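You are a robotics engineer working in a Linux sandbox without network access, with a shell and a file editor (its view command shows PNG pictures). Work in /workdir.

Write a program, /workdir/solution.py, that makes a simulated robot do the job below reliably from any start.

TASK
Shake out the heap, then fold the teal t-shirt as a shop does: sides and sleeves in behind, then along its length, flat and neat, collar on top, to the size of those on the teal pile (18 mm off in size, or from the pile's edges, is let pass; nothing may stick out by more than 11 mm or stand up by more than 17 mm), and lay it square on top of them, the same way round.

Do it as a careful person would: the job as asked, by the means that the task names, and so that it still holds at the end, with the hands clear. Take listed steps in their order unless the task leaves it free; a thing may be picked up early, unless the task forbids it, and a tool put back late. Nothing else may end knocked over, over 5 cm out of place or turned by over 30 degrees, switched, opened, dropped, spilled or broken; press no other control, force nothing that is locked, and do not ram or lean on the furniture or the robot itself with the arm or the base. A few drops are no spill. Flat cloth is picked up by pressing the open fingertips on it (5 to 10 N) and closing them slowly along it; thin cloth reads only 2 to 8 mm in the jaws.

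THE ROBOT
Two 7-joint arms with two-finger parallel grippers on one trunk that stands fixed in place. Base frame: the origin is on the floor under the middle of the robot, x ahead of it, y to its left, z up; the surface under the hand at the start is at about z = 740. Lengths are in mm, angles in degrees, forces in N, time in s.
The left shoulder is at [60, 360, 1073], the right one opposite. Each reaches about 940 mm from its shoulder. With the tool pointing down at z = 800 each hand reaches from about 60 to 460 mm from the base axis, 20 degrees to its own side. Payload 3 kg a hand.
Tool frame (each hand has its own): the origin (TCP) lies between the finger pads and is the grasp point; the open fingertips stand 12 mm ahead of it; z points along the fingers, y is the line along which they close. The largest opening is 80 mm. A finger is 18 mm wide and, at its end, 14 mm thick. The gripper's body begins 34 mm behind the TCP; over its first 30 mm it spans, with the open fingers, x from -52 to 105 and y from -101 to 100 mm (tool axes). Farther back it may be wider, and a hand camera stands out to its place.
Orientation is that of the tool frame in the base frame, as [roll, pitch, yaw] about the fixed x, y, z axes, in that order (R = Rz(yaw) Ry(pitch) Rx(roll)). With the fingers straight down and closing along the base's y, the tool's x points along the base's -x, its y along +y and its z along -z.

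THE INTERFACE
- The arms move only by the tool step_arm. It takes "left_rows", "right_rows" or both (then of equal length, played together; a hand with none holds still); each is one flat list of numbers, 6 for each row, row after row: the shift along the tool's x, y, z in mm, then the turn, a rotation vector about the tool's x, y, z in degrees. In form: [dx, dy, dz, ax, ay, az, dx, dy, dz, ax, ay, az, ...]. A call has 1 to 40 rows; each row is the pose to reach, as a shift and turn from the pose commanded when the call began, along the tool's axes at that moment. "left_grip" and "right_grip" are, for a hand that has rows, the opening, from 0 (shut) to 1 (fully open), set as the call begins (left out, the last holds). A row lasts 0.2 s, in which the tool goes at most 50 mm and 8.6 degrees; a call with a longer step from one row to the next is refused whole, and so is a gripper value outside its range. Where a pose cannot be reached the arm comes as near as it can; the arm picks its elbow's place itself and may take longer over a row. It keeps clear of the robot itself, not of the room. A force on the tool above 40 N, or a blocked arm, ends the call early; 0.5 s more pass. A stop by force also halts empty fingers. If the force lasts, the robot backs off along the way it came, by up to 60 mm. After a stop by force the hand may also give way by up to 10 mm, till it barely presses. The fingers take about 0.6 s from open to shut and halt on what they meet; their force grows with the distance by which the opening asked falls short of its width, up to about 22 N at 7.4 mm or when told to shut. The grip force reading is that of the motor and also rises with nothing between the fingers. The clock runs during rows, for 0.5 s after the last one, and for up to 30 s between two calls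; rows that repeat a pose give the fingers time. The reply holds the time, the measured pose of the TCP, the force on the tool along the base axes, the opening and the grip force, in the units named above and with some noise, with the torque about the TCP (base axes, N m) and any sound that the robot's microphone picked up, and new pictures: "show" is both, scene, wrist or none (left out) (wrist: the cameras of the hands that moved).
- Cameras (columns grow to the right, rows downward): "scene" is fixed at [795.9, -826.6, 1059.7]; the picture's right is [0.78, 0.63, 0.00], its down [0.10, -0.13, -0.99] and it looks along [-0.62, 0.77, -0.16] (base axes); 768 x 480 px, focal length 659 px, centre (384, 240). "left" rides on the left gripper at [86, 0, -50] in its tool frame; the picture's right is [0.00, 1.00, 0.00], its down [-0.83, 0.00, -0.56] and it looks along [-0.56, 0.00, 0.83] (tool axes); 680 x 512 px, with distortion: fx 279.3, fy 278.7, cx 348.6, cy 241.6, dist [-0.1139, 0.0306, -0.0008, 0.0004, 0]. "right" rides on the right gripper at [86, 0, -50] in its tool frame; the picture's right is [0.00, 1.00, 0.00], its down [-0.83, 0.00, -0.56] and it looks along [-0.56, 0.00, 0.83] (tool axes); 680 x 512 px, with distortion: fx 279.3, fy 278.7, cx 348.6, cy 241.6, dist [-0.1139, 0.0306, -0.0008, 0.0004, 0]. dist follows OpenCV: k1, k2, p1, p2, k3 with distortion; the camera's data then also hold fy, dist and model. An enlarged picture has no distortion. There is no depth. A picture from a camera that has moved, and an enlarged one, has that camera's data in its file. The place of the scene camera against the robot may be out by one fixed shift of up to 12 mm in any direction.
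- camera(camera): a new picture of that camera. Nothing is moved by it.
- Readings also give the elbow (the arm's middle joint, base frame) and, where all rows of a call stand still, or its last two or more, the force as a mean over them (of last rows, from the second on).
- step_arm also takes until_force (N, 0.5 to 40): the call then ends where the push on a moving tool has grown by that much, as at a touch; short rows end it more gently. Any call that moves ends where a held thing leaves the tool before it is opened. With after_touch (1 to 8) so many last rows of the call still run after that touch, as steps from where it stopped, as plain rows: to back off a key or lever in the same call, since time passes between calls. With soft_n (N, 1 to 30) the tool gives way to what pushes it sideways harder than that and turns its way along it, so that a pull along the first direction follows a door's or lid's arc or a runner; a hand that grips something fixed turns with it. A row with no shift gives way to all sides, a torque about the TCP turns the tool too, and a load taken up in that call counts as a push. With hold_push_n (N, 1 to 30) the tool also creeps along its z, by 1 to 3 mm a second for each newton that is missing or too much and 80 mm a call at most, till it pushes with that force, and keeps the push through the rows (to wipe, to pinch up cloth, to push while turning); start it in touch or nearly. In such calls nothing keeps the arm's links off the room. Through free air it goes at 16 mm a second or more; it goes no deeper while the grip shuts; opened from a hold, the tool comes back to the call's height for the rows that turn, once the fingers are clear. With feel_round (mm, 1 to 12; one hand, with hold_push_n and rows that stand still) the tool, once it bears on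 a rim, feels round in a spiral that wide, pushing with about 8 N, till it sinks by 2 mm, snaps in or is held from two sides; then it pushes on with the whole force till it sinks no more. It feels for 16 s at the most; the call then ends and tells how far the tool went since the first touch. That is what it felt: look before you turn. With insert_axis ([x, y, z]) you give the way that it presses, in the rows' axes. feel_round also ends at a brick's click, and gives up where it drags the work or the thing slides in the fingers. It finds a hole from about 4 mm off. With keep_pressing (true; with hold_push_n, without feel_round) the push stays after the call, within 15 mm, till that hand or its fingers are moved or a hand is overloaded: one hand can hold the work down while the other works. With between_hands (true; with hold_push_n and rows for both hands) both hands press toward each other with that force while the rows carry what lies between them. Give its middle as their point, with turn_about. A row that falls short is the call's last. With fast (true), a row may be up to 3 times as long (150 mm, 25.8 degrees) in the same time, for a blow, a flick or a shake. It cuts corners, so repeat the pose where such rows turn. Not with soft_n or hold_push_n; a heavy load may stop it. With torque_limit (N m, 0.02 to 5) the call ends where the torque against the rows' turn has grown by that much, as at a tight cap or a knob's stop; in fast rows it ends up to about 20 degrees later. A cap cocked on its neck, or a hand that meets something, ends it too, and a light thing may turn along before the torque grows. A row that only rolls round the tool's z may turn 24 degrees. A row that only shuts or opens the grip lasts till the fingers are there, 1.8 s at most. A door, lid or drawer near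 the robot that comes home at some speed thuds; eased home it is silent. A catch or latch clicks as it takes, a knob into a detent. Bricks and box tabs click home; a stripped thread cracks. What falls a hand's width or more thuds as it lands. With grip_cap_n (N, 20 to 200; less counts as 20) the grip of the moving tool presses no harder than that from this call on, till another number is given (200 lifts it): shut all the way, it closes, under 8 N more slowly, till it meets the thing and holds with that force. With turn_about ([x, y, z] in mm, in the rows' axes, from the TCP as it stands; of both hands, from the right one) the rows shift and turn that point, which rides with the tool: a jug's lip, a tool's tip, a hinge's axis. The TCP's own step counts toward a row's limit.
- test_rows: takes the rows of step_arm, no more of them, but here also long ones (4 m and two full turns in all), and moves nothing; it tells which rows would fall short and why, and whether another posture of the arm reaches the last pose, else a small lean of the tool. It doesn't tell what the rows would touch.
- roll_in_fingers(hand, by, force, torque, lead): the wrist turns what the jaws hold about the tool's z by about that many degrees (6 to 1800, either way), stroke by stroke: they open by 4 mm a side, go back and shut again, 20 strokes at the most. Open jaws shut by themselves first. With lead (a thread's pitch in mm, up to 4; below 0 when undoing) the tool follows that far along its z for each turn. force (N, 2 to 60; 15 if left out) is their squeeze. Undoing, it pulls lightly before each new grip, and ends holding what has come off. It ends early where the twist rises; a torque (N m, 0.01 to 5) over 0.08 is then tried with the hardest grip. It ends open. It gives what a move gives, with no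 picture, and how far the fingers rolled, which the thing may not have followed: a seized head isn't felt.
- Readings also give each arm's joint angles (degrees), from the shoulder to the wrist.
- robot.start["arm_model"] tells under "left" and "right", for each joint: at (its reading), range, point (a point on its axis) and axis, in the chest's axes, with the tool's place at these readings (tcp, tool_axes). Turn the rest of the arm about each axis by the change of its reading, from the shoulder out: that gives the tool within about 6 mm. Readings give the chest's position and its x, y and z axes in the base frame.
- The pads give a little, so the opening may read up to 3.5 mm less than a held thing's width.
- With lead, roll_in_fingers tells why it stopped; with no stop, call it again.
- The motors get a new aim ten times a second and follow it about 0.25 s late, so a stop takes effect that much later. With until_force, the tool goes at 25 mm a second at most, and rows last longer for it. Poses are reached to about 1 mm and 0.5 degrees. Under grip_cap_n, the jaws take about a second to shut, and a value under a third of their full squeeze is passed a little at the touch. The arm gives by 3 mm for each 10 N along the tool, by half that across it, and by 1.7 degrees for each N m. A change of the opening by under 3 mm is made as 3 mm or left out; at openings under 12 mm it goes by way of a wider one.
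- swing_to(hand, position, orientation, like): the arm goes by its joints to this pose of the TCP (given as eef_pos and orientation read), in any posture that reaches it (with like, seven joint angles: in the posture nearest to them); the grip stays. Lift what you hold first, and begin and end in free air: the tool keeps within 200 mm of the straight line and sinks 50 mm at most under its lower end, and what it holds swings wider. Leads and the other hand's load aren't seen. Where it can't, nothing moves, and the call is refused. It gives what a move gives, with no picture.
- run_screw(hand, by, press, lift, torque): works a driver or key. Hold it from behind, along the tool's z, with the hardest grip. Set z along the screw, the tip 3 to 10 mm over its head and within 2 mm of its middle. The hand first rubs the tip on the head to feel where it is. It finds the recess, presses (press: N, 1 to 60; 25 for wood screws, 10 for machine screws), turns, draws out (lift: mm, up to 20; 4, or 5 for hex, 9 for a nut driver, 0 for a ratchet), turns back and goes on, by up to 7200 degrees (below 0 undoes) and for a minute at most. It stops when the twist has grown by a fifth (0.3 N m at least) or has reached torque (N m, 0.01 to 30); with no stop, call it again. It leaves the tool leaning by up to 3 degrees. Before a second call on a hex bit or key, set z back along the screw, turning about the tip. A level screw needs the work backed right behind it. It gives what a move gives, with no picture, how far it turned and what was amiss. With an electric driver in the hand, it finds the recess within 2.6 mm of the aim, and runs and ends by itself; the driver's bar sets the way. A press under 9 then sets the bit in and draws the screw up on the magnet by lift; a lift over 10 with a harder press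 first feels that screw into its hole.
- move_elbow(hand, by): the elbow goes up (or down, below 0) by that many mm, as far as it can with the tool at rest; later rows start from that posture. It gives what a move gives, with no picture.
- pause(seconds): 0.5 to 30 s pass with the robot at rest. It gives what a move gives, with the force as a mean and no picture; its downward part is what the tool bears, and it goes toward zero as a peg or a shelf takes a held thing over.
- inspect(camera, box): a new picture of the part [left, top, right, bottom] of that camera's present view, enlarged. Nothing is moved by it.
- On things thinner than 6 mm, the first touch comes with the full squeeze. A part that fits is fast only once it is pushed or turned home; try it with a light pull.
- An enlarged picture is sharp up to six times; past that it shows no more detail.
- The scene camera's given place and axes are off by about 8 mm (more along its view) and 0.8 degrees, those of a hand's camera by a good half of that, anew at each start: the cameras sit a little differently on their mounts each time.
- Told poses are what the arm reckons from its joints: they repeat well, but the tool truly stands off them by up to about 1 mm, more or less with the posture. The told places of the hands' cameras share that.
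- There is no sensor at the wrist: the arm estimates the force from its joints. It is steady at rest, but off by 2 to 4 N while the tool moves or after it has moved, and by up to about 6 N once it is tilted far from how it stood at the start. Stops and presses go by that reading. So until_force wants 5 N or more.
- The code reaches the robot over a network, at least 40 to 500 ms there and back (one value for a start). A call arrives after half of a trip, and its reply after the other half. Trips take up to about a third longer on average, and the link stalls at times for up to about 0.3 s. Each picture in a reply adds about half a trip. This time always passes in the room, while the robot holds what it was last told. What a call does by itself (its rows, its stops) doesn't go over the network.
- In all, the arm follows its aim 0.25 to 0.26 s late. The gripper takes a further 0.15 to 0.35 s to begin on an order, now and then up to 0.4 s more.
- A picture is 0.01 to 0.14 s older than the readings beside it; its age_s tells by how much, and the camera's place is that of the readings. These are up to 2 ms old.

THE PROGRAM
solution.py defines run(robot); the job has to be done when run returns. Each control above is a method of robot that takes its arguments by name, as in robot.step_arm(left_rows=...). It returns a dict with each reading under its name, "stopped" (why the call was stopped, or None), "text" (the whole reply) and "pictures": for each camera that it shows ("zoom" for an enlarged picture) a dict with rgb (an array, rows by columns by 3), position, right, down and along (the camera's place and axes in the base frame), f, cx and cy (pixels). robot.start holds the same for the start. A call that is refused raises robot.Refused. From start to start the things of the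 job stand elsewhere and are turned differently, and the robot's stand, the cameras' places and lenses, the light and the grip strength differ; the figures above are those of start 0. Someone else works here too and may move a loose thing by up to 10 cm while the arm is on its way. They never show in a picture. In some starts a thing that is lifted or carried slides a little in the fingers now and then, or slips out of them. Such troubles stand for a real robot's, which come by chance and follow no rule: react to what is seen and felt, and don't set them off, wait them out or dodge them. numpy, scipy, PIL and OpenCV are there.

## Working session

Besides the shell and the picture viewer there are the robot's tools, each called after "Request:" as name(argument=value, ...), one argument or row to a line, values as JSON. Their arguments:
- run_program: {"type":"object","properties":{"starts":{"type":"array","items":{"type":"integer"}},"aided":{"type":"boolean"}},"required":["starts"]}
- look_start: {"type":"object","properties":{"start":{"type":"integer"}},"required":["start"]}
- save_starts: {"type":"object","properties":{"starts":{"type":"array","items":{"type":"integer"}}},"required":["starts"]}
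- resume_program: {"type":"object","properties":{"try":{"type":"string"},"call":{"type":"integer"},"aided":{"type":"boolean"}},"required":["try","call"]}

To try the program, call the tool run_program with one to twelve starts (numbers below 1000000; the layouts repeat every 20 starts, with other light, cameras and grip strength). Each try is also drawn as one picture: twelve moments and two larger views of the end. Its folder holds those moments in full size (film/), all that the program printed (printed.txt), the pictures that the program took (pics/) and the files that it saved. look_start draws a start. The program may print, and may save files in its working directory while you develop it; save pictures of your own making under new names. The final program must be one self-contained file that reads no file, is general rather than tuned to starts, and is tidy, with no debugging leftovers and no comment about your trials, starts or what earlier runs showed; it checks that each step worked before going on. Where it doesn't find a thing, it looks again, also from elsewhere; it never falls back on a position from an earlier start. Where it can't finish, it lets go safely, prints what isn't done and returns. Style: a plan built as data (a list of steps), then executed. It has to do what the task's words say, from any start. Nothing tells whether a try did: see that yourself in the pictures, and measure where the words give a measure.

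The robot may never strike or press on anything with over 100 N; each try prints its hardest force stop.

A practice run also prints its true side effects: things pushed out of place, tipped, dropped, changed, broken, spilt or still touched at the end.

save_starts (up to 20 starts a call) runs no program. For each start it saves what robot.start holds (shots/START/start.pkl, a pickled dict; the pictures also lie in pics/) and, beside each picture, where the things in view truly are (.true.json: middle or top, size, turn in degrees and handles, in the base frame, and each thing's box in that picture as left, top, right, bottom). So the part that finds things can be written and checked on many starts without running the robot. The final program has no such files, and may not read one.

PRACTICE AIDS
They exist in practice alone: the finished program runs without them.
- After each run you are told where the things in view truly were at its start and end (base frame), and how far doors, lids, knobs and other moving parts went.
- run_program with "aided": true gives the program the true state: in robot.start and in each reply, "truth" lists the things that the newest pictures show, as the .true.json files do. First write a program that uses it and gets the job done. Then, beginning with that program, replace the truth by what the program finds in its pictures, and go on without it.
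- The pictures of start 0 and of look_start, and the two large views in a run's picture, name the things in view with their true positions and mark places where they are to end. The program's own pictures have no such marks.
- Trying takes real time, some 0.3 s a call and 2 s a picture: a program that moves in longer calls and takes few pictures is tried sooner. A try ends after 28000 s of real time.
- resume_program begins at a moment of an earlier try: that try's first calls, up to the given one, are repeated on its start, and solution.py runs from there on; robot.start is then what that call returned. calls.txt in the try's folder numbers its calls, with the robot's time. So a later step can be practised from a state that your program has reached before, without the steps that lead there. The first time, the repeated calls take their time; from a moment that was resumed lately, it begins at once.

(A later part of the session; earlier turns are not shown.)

View /workdir/tmp/starts_a.png

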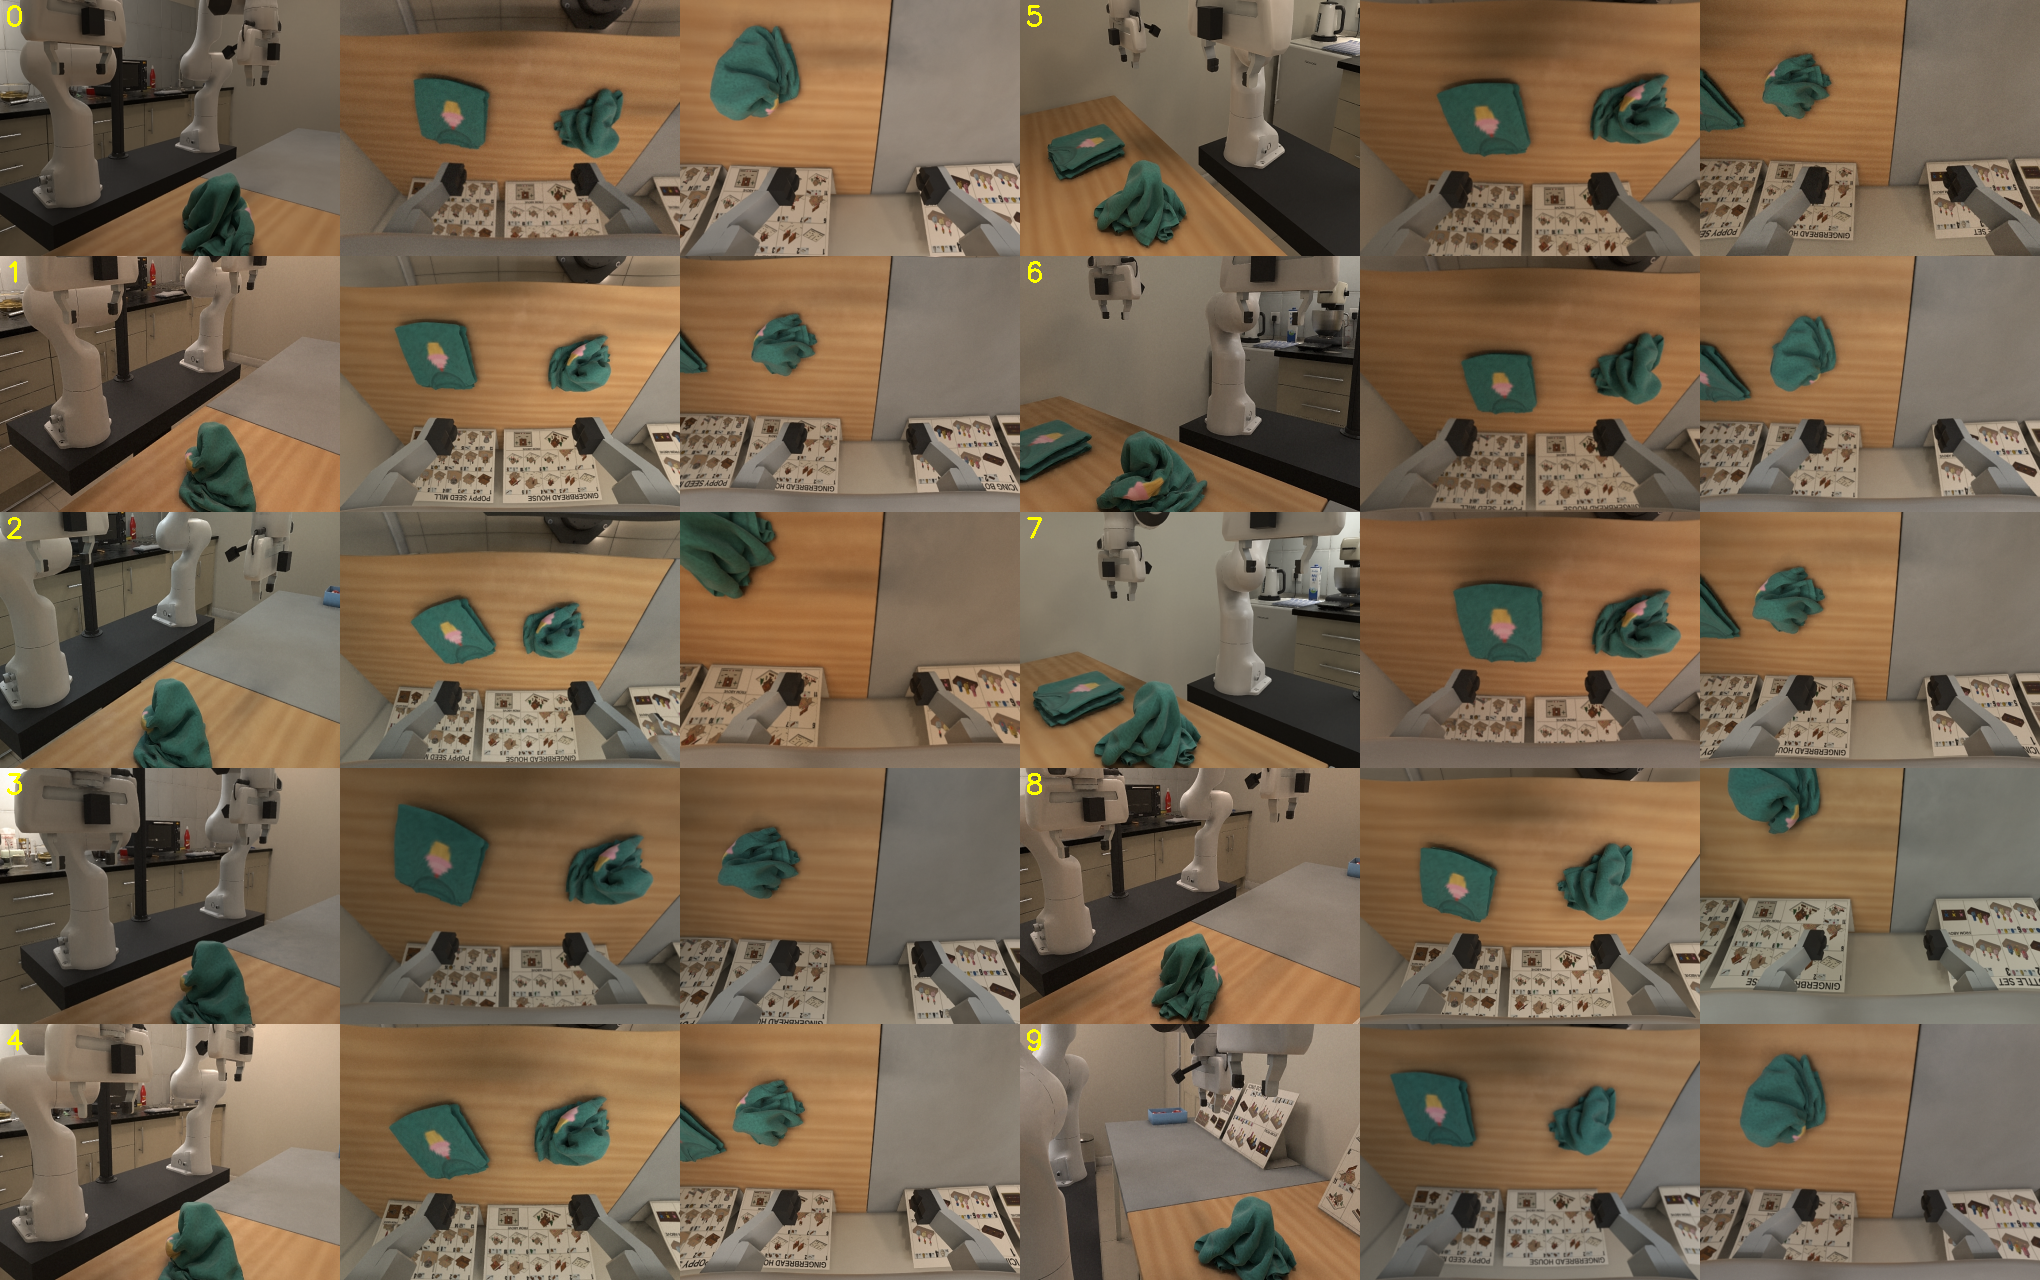

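View /workdir/tmp/starts_b.png

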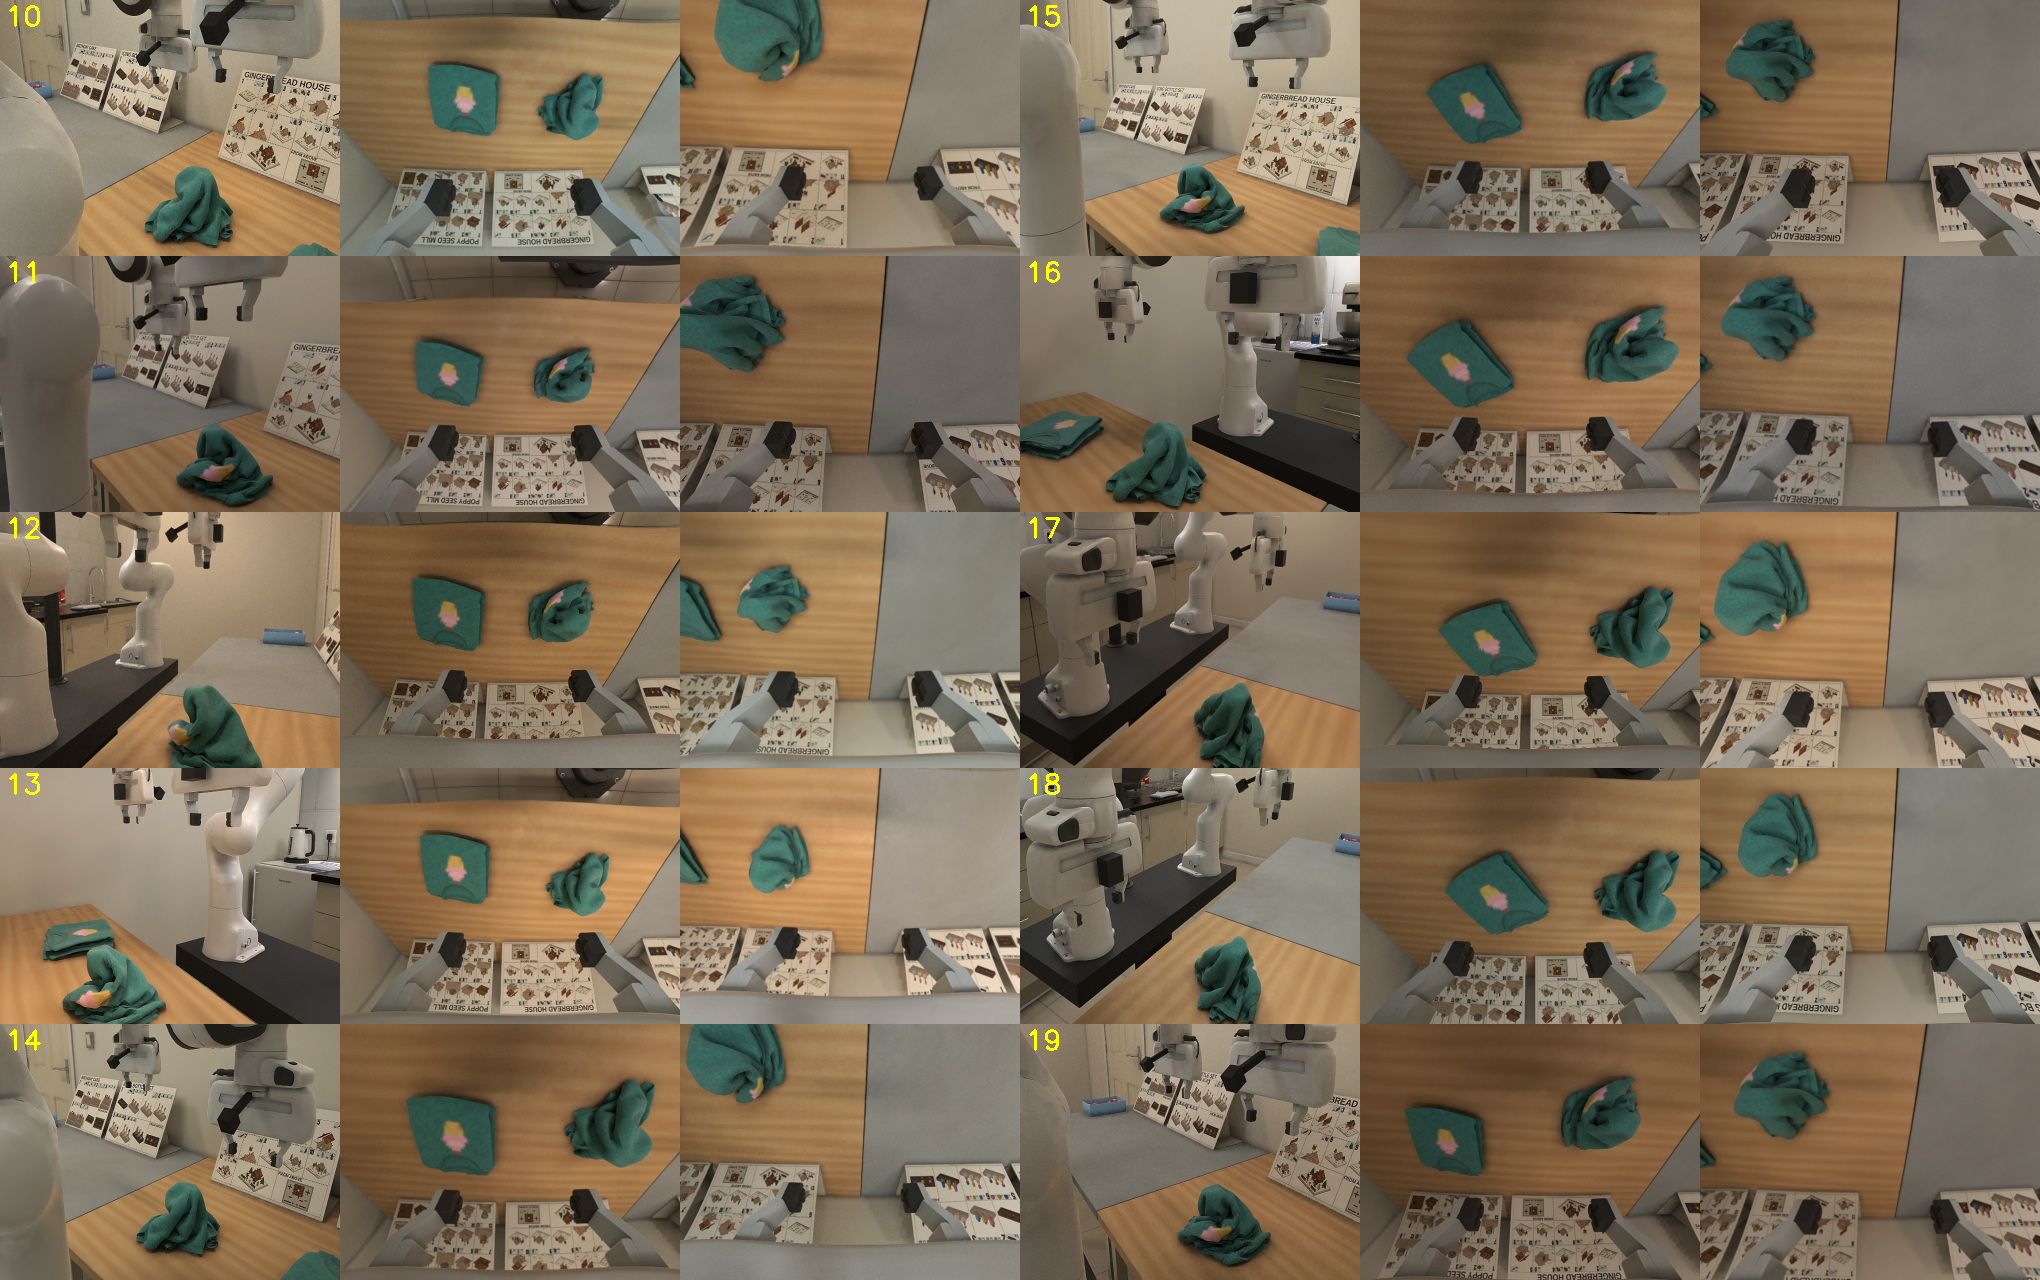

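```bash
cd /workdir; mkdir -p src; cat > src/lib.py <<'EOF'
import time
import numpy as np
import cv2
from scipy.spatial.transform import Rotation as Rot

HANDS = ("left", "right")
TABLE = 740.0


def vec(*a):
    return np.array(a if len(a) > 1 else a[0], float)


def unit(v):
    v = np.asarray(v, float)
    return v / np.linalg.norm(v)


def rot(axis, deg):
    return Rot.from_rotvec(np.radians(deg) * unit(axis)).as_matrix()


DOWN = np.diag([-1.0, 1.0, -1.0])


def down(yaw=0.0, pitch=0.0, roll=0.0):
    """Fingers down; pitch leans the fingertips toward the camera's far side, yaw turns about the vertical."""
    return rot((0, 0, 1), yaw) @ rot((0, 1, 0), -pitch) @ rot((1, 0, 0), roll) @ DOWN


class Arms:
    def __init__(self, robot):
        self.robot = robot
        self.last = robot.start

    def pose(self, h):
        return (vec(self.last[h + "_eef_pos"]),
                Rot.from_euler("xyz", self.last[h + "_orientation"], degrees=True).as_matrix())

    def rows(self, h, poses):
        p0, R0 = self.pose(h)
        out = []
        for p, R in poses:
            out += list(R0.T @ (p - p0)) + list(Rot.from_matrix(R0.T @ R).as_rotvec(degrees=True))
        return [round(float(x), 2) for x in out]

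    def play(self, paths, grip=None, **kw):
        n = len(next(iter(paths.values())))
        for i in range(0, n, 40):
            args = {h + "_rows": self.rows(h, p[i:i + 40]) for h, p in paths.items()}
            for h, g in (grip or {}).items():
                args[h + "_grip"] = g
            self.last = self.robot.step_arm(**args, **kw)
            if self.last["stopped"]:
                break
        return self.last

    def move(self, goals, step=45.0, turn=8.0, hold=0, grip=None, **kw):
        """goals: hand -> list of (position, rotation or None)."""
        goals = {h: g if isinstance(g, list) else [g] for h, g in goals.items()}
        cur = {h: self.pose(h) for h in goals}
        paths = {h: [] for h in goals}
        for k in range(max(len(g) for g in goals.values())):
            seg = {}
            n = 1
            for h, g in goals.items():
                p, R = g[min(k, len(g) - 1)]
                p = cur[h][0] if p is None else vec(p)
                R = cur[h][1] if R is None else R
                w = Rot.from_matrix(cur[h][1].T @ R).as_rotvec()
                n = max(n, int(np.ceil(np.linalg.norm(p - cur[h][0]) / step)), int(np.ceil(np.degrees(np.linalg.norm(w)) / turn)))
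                seg[h] = (p, R, w)
            for h, (p, R, w) in seg.items():
                p0, R0 = cur[h]
                paths[h] += [(p0 + (p - p0) * t / n, R0 @ Rot.from_rotvec(w * t / n).as_matrix()) for t in range(1, n + 1)]
                cur[h] = (p, R)
        for h in paths:
            paths[h] += [paths[h][-1]] * hold
        return self.play(paths, grip, **kw)


def brief(r, tag=""):
    s = f"[{tag}] t={r['time']:.1f} wall={time.time() - T0:.0f} stop={r['stopped']}"
    for h in HANDS:
        s += f"\n   {h[0]} p={r[h + '_eef_pos']} o={r[h + '_orientation']} F={r[h + '_force']} w={r[h + '_gripper_width']} g={r[h + '_grasp_force']} q={[round(x) for x in r[h + '_joint angles']]}"
    for t in (r.get("truth") or []):
        if isinstance(t, dict) and t.get("name") == "teal t-shirt":
            s += "\n   " + str(t)
    print(s, flush=True)


T0 = time.time()
EOF
cat > src/e1.py <<'EOF'

def run(robot):
    A = Arms(robot)
    print(robot.start.get("truth"))
    print([m for m in dir(robot) if not m.startswith('_')])
    r = A.move({"left": ((450, 300, 1350), down(0, -25)), "right": ((450, -450, 1350), down(0, -25))}, show="both")
    brief(r, "high")
    print(r["text"])
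    print(r.get("truth"))
    r = A.move({"right": ((497, -275, 950), down(0))})
    brief(r, "over")
    r = A.move({"right": ((510, -290, 830), down(0))}, show="both")
    brief(r, "down")
    r = A.move({"right": (None, None)}, hold=4, grip={"right": 0})
    brief(r, "shut")
    r = A.move({"right": ((450, -150, 1350), down(0)), "left": ((400, 350, 1150), down(-90, 50))}, hold=3, show="both")
    brief(r, "up")
    print(r["text"])
EOF
cat src/lib.py src/e1.py > solution.py
```

```text
(no output)
```

Request:
run_program(
  starts=[0],
  aided=true,
)

```text
start 0: the program ran to its end; ended at 19 s after 5 calls; force stops 0; side effects: class tee is still touched; picture: runs/003_start0/film.png
truly, at the start (base frame, mm): teal t-shirt middle [497.0, -275.0, 775.0], its own corners (two of the hem, then the upper outer ends) [[416.0, -270.0, 742.0], [492.0, -252.0, 741.0], [514.0, -373.0, 741.0], [436.0, -202.0, 743.0]], the middle of its top edge [588.0, -328.0, 741.0], 17% lying open; folded teal t-shirt middle [474.0, -704.0, 771.0], turned -102.0 degrees; folded teal t-shirt middle [484.0, -707.0, 750.0], turned -105.0 degrees
truly, at the end (base frame, mm): teal t-shirt middle [438.0, -142.0, 1210.0], its own corners (two of the hem, then the upper outer ends) [[406.0, -202.0, 1162.0], [421.0, -130.0, 1212.0], [529.0, -120.0, 1071.0], [366.0, -161.0, 1060.0]], the middle of its top edge [476.0, -93.0, 1086.0], 12% lying open
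9]
   {'name': 'teal t-shirt', 'centre': [497.0, -274.0, 773.0], 'corners': [[389.0, -207.0, 744.0], [468.0, -375.0, 747.0], [595.0, -340.0, 750.0], [535.0, -190.0, 750.0]], 'top_z': 855.0, 'own_corners': [[416.0, -270.0, 742.0], [492.0, -252.0, 741.0], [514.0, -373.0, 741.0], [436.0, -202.0, 743.0]], 'lies_open': 0.17, 'neck': [588.0, -328.0, 741.0]}
[shut] t=13.3 wall=32 stop=None
   l p=[449.9, 299.6, 1349.7] o=[-180.0, -24.8, -179.9] F=[-0.2, 0.8, -1.7] w=80.0 g=0.1 q=[15, -6, -8, 81, 3, 129, 9]
   r p=[509.8, -290.0, 829.8] o=[179.9, 0.1, -179.9] F=[0.2, 1.8, -1.6] w=7.1 g=12.5 q=[-17, 14, 23, 146, -14, 22, 19]
   {'name': 'teal t-shirt', 'centre': [498.0, -273.0, 773.0], 'corners': [[389.0, -207.0, 744.0], [510.0, -386.0, 743.0], [595.0, -340.0, 750.0], [535.0, -190.0, 750.0]], 'top_z': 861.0, 'own_corners': [[416.0, -270.0, 742.0], [492.0, -252.0, 741.0], [514.0, -373.0, 741.0], [436.0, -202.0, 743.0]], 'lies_open': 0.17, 'neck': [588.0, -328.0, 741.0]}
[up] t=17.8 wall=54 stop=None
   l p=[399.8, 349.8, 1150.0] o=[-179.8, 50.1, 90.1] F=[1.2, 2.0, 0.8] w=80.0 g=0.0 q=[33, -49, -45, 147, 18, 74, -96]
   r p=[450.4, -149.5, 1349.4] o=[179.9, 0.1, -179.9] F=[-2.1, 2.9, -2.4] w=7.1 g=13.1 q=[-14, -19, 32, 94, 10, 102, 19]
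   {'name': 'teal t-shirt', 'centre': [438.0, -141.0, 1211.0], 'corners': [[364.0, -205.0, 1143.0], [460.0, -207.0, 1233.0], [543.0, -118.0, 1087.0], [398.0, -52.0, 1081.0]], 'top_z': 1380.0, 'own_corners': [[407.0, -200.0, 1162.0], [421.0, -129.0, 1212.0], [528.0, -118.0, 1071.0], [366.0, -158.0, 1059.0]], 'lies_open': 0.12, 'neck': [475.0, -91.0, 1086.0]}
time: 17.8
left_eef_pos: [399.8, 349.8, 1150.0]
left_orientation: [-179.8, 50.1, 90.1]
left_force: [1.2, 2.0, 0.8]
left_mean force: [1.36, 1.44, 0.36]
left_torque: [-0.1, 0.19, 0.01]
left_gripper_width: 80.0
left_grasp_force: 0.0
left_joint angles: [32.7, -49.4, -45.4, 147.1, 18.1, 73.8, -95.9]
left_elbow: [-78.0, 519.1, 1322.9]
right_eef_pos: [450.4, -149.5, 1349.4]
right_orientation: [179.9, 0.1, -179.9]
right_force: [-2.1, 2.9, -2.4]
right_mean force: [-2.35, 2.55, -1.46]
right_torque: [-0.41, -0.21, 0.07]
right_gripper_width: 7.1
right_grasp_force: 13.1
right_joint angles: [-13.9, -19.3, 32.0, 93.9, 10.4, 102.3, 18.8]
right_elbow: [33.2, -308.1, 1394.0]
left joints allow a turn about the tool's z of: [160.0, -240.0]
right joints allow a turn about the tool's z of: [140.0, -230.0]
chest position: [0.1, -0.1, 1073.0]
chest axes: [[1.0, 0.0, 0.0], [0.0, 1.0, 0.0], [0.0, 0.0, 1.0]]
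```

```bash
cd /workdir; ls -R runs/003_start0; cat runs/003_start0/calls.txt; head -c 5000 runs/003_start0/printed.txt
```

```text
runs/003_start0:
calls.txt
film
film.png
pics
printed.txt
solution.py

runs/003_start0/film:
00_0s.png
01_0s.png
02_3s.png
03_3s.png
04_3s.png
05_9s.png
06_9s.png
07_18s.png
08_18s.png
09_18s.png
10_19s.png
11_19s.png

runs/003_start0/pics:
000_left.json
000_left.png
000_right.json
000_right.png
000_scene.json
000_scene.png
001_left.json
001_left.png
001_right.json
001_right.png
001_scene.json
001_scene.png
003_right.json
003_right.png
003_scene.json
003_scene.png
005_left.json
005_left.png
005_right.json
005_right.png
005_scene.json
005_scene.png
1 3.1 s step_arm
2 6.9 s step_arm
3 8.6 s step_arm
4 13.3 s step_arm
5 17.8 s step_arm
[{'name': 'teal t-shirt', 'centre': [497.0, -275.0, 775.0], 'corners': [[389.0, -207.0, 744.0], [469.0, -375.0, 746.0], [595.0, -340.0, 750.0], [535.0, -190.0, 750.0]], 'top_z': 868.0, 'own_corners': [[416.0, -270.0, 742.0], [492.0, -252.0, 741.0], [514.0, -373.0, 741.0], [436.0, -202.0, 743.0]], 'lies_open': 0.17, 'neck': [588.0, -328.0, 741.0]}, {'name': 'folded teal t-shirt', 'centre': [474.0, -704.0, 771.0], 'size': [215.0, 244.0, 21.0], 'yaw': -102.0, 'tilt': 0, 'foot_top_z': [761.0, 781.0]}, {'name': 'folded teal t-shirt', 'centre': [484.0, -707.0, 750.0], 'size': [215.0, 244.0, 21.0], 'yaw': -105.0, 'tilt': 0, 'foot_top_z': [738.0, 762.0]}]
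['Refused', 'start']
[high] t=3.1 wall=4 stop=None
   l p=[449.8, 299.8, 1349.6] o=[-179.9, -24.7, -179.9] F=[0.3, 0.2, 0.1] w=80.0 g=0.1 q=[15, -6, -8, 81, 3, 129, 9]
   r p=[449.6, -450.6, 1349.5] o=[-179.9, -24.9, 179.9] F=[-0.8, 1.2, 0.1] w=80.0 g=0.1 q=[-25, -5, 14, 80, -5, 129, -14]
   {'name': 'teal t-shirt', 'centre': [497.0, -275.0, 775.0], 'corners': [[389.0, -207.0, 744.0], [469.0, -375.0, 746.0], [595.0, -340.0, 750.0], [535.0, -190.0, 750.0]], 'top_z': 868.0, 'own_corners': [[416.0, -270.0, 742.0], [492.0, -252.0, 741.0], [514.0, -373.0, 741.0], [436.0, -202.0, 743.0]], 'lies_open': 0.17, 'neck': [588.0, -328.0, 741.0]}
time: 3.1
left_eef_pos: [449.8, 299.8, 1349.6]
left_orientation: [-179.9, -24.7, -179.9]
left_force: [0.3, 0.2, 0.1]
left_torque: [0.1, -0.06, -0.02]
left_gripper_width: 80.0
left_grasp_force: 0.1
left_joint angles: [14.9, -5.9, -7.5, 81.0, 3.3, 129.3, 9.4]
left_elbow: [110.1, 358.1, 1396.1]
right_eef_pos: [449.6, -450.6, 1349.5]
right_orientation: [-179.9, -24.9, 179.9]
right_force: [-0.8, 1.2, 0.1]
right_torque: [-0.07, -0.15, 0.01]
right_gripper_width: 80.0
right_grasp_force: 0.1
right_joint angles: [-24.9, -5.1, 13.6, 80.1, -4.8, 129.2, -13.8]
right_elbow: [115.1, -364.1, 1394.9]
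left joints allow a turn about the tool's z of: [220.0, -110.0]
right joints allow a turn about the tool's z of: [130.0, -190.0]
chest position: [0.3, -0.0, 1073.0]
chest axes: [[1.0, 0.0002, -0.0001], [-0.0002, 1.0, -0.0001], [0.0001, 0.0001, 1.0]]
[{'name': 'teal t-shirt', 'centre': [497.0, -275.0, 775.0], 'corners': [[389.0, -207.0, 744.0], [469.0, -375.0, 746.0], [595.0, -340.0, 750.0], [535.0, -190.0, 750.0]], 'top_z': 868.0, 'own_corners': [[416.0, -270.0, 742.0], [492.0, -252.0, 741.0], [514.0, -373.0, 741.0], [436.0, -202.0, 743.0]], 'lies_open': 0.17, 'neck': [588.0, -328.0, 741.0]}]
[over] t=6.9 wall=6 stop=None
   l p=[449.7, 299.6, 1349.8] o=[-180.0, -24.8, -179.8] F=[1.0, 0.0, 0.4] w=80.0 g=0.0 q=[15, -6, -8, 81, 3, 129, 9]
   r p=[496.5, -274.3, 951.0] o=[180.0, -0.2, 179.8] F=[1.1, 2.0, -1.3] w=80.0 g=0.2 q=[-17, -8, 28, 146, 6, 41, 7]
   {'name': 'teal t-shirt', 'centre': [497.0, -275.0, 775.0], 'corners': [[389.0, -207.0, 744.0], [469.0, -375.0, 746.0], [595.0, -340.0, 750.0], [535.0, -190.0, 750.0]], 'top_z': 868.0, 'own_corners': [[416.0, -270.0, 742.0], [492.0, -252.0, 741.0], [514.0, -373.0, 741.0], [436.0, -202.0, 743.0]], 'lies_open': 0.17, 'neck': [588.0, -328.0, 741.0]}
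[down] t=8.6 wall=11 stop=None
   l p=[449.5, 300.0, 1349.9] o=[-180.0, -24.8, -179.9] F=[-1.0, 1.1, 0.0] w=80.0 g=0.0 q=[15, -6, -7, 81, 3, 129, 9]
   r p=[509.6, -289.5, 830.1] o=[-180.0, 0.0, -179.9] F=[0.2, 1.9, -1.0] w=80.0 g=0.1 q=[-17, 14, 23, 146, -14, 22, 19]
   {'name': 'teal t-shirt', 'centre': [497.0, -274.0, 773.0], 'corners': [[389.0, -207.0, 744.0], [468.0, -375.0, 747.0], [595.0, -340.0, 750.0], [535.0, -190.0, 750.0]], 'top_z': 855.0, 'own_corners': [[416.0, -270.0, 742.0], [492.0, -252.0, 741.0], [514.0, -373.0, 741.0], [436.0, -202.0, 743.0]], 'lies_open': 0.17, 'neck': [588.0, -328.0, 741.0]}
[shut] t=13.3 wall=32 stop=None
   l p=[449.9, 299.6, 1349.7] o=[-180.0, -24.8, -179.9] F=[-0.2, 0.8, -1.7] w=80.0 g=0.1 q=[15, -6, -8, 81, 3, 129, 9]
   r p=[509.8, -290.0, 829.8] o=[179.9, 0.1, -179.9] F=[0.2, 1.8, -1.6] w=7.1 g=12.5 q=[-17, 14, 23, 146, -14, 22, 19]
   {'name': 'teal t-shirt', 'centre': [498.0, -273.0, 773.0], 'corners': [[389.0, -207.0, 744.0], [510.0, -386.0, 743.0], [595.0, -340.0, 750.0], [535.0, -190.0, 750.0]], 'top_z': 861.0, 'own_corners': [[416.0, -270.0, 742.0], [492.0, -252.0, 741.0], [514.0, -373.0, 741.0], [436.0, -202.0, 743.0]], 'lies_open': 0.17, 'neck': [588.0, -328.0, 741.0]}
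[up] t=17.8 wall=54 stop=None
   l p=[399.8, 349.8, 1150.0] o=[-179.8, 50.1, 90.1] F=[1.2, 2.0, 0.8] w=80.0 g=0.0 q=[33, -49, -45, 147, 18, 74, -96]
   r p=[450.4, -149.5, 1349.4] o=[179.9, 0.1, -179.9] F=[-2.1, 2.9, -2.4] w=7.1 g=13.1 q=[-14, -19, 32, 94, 10, 102, 19]
   {'name': 'teal t-shirt', 'centre': [438.0, -141.0, 1211.0], 'corners': [[364.0, -205.0, 1143.0], [460.0, -207.0, 1233.0], [543.0, -118.0, 1087.0], [398.0, -52.0, 1081.0]], 'top_z': 1380.0, 'own_corners': [[407.0, -200.0, 1162.0], [421.0, -129.0, 1212.0], [528.0, -118.0, 1071.0], [366.0, -158.0, 1059.0]], 'lies_open': 0.12, 'neck': [475.0, -91.0, 1086.0]}
time: 17.8
left_eef_pos: [3
```

View /workdir/runs/003_start0/film.png

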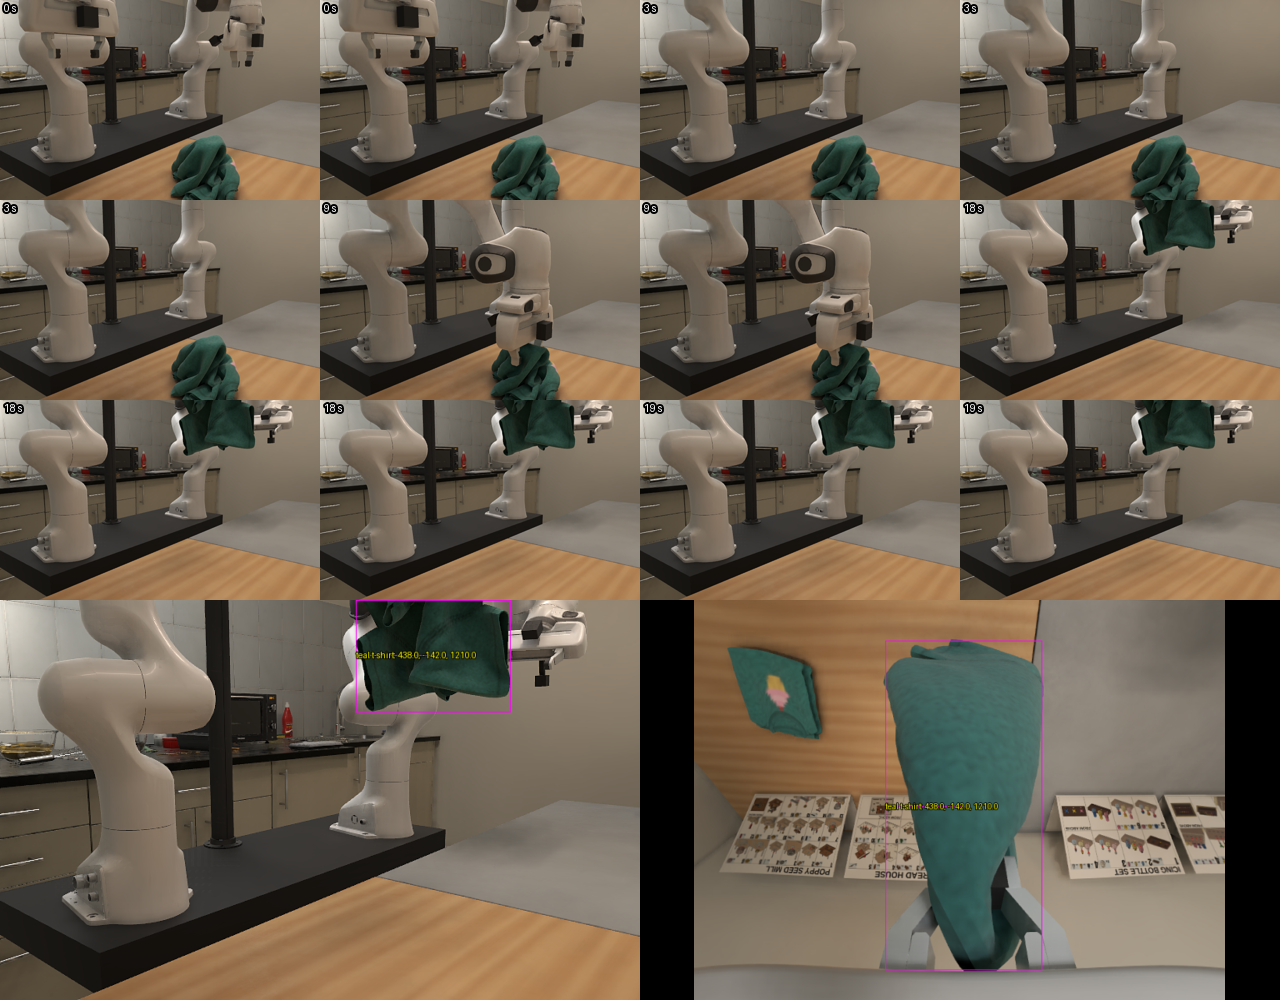

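```bash
cd /workdir; cat > src/view.py <<'EOF'
import json, sys, numpy as np, cv2
def load(path):
    d=json.load(open(path.replace('.png','.json')))
    d['rgb']=cv2.imread(path)[...,::-1].copy()
    for k in ('position','right','down','along'): d[k]=np.array(d[k],float)
    return d
def project(p,P):
    Q=P-p['position']; z=Q@p['along']; x=Q@p['right']/z; y=Q@p['down']/z
    if p.get('dist') is not None:
        k1,k2,p1,p2,k3=p['dist']; r2=x*x+y*y; g=1+k1*r2+k2*r2*r2+k3*r2**3
        x,y=x*g+2*p1*x*y+p2*(r2+2*x*x), y*g+p1*(r2+2*y*y)+2*p2*x*y
    u=p['f']*x+p['cx']; v=p.get('fy',p['f'])*y+p['cy']
    u=np.where(z>0,u,-1e4)
    return u,v
def top(p,z=740,x0=0,x1=1000,y0=-1100,y1=900,s=1.5):
    X,Y=np.meshgrid(np.arange(x1,x0,-s),np.arange(y1,y0,-s),indexing='ij')
    u,v=project(p,np.stack([X,Y,np.full_like(X,z)],-1))
    im=cv2.remap(p['rgb'],u.astype('f4'),v.astype('f4'),cv2.INTER_LINEAR)
    return im
def grid(im,x0=0,x1=1000,y0=-1100,y1=900,s=1.5):
    im=im.copy()
    for x in range(int(np.ceil(x0/100))*100,x1+1,100):
        r=int((x1-x)/s); cv2.line(im,(0,r),(12,r),(255,255,0)); cv2.putText(im,str(x),(14,r+4),0,0.4,(255,255,0))
        for y in range(int(np.ceil(y0/100))*100,y1+1,100):
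            cv2.drawMarker(im,(int((y1-y)/s),r),(255,255,255),0,5)
    for y in range(int(np.ceil(y0/100))*100,y1+1,100):
        c=int((y1-y)/s); cv2.putText(im,str(y),(c-14,12),0,0.4,(255,255,0))
    return im
def save(name,im): cv2.imwrite('/workdir/tmp/'+name,np.ascontiguousarray(im[...,::-1]))
EOF
python3 - <<'EOF'
import sys; sys.path.insert(0,'src')
from view import *
a=load('runs/003_start0/pics/001_left.png'); b=load('runs/003_start0/pics/001_right.png')
save('top.png',np.vstack([grid(top(a)),grid(top(b))]))
save('m.png',np.vstack([np.hstack([a['rgb'],b['rgb']]),np.hstack([load('runs/003_start0/pics/005_left.png')['rgb'],load('runs/003_start0/pics/003_right.png')['rgb']])]))
EOF
```

```text
(no output)
```

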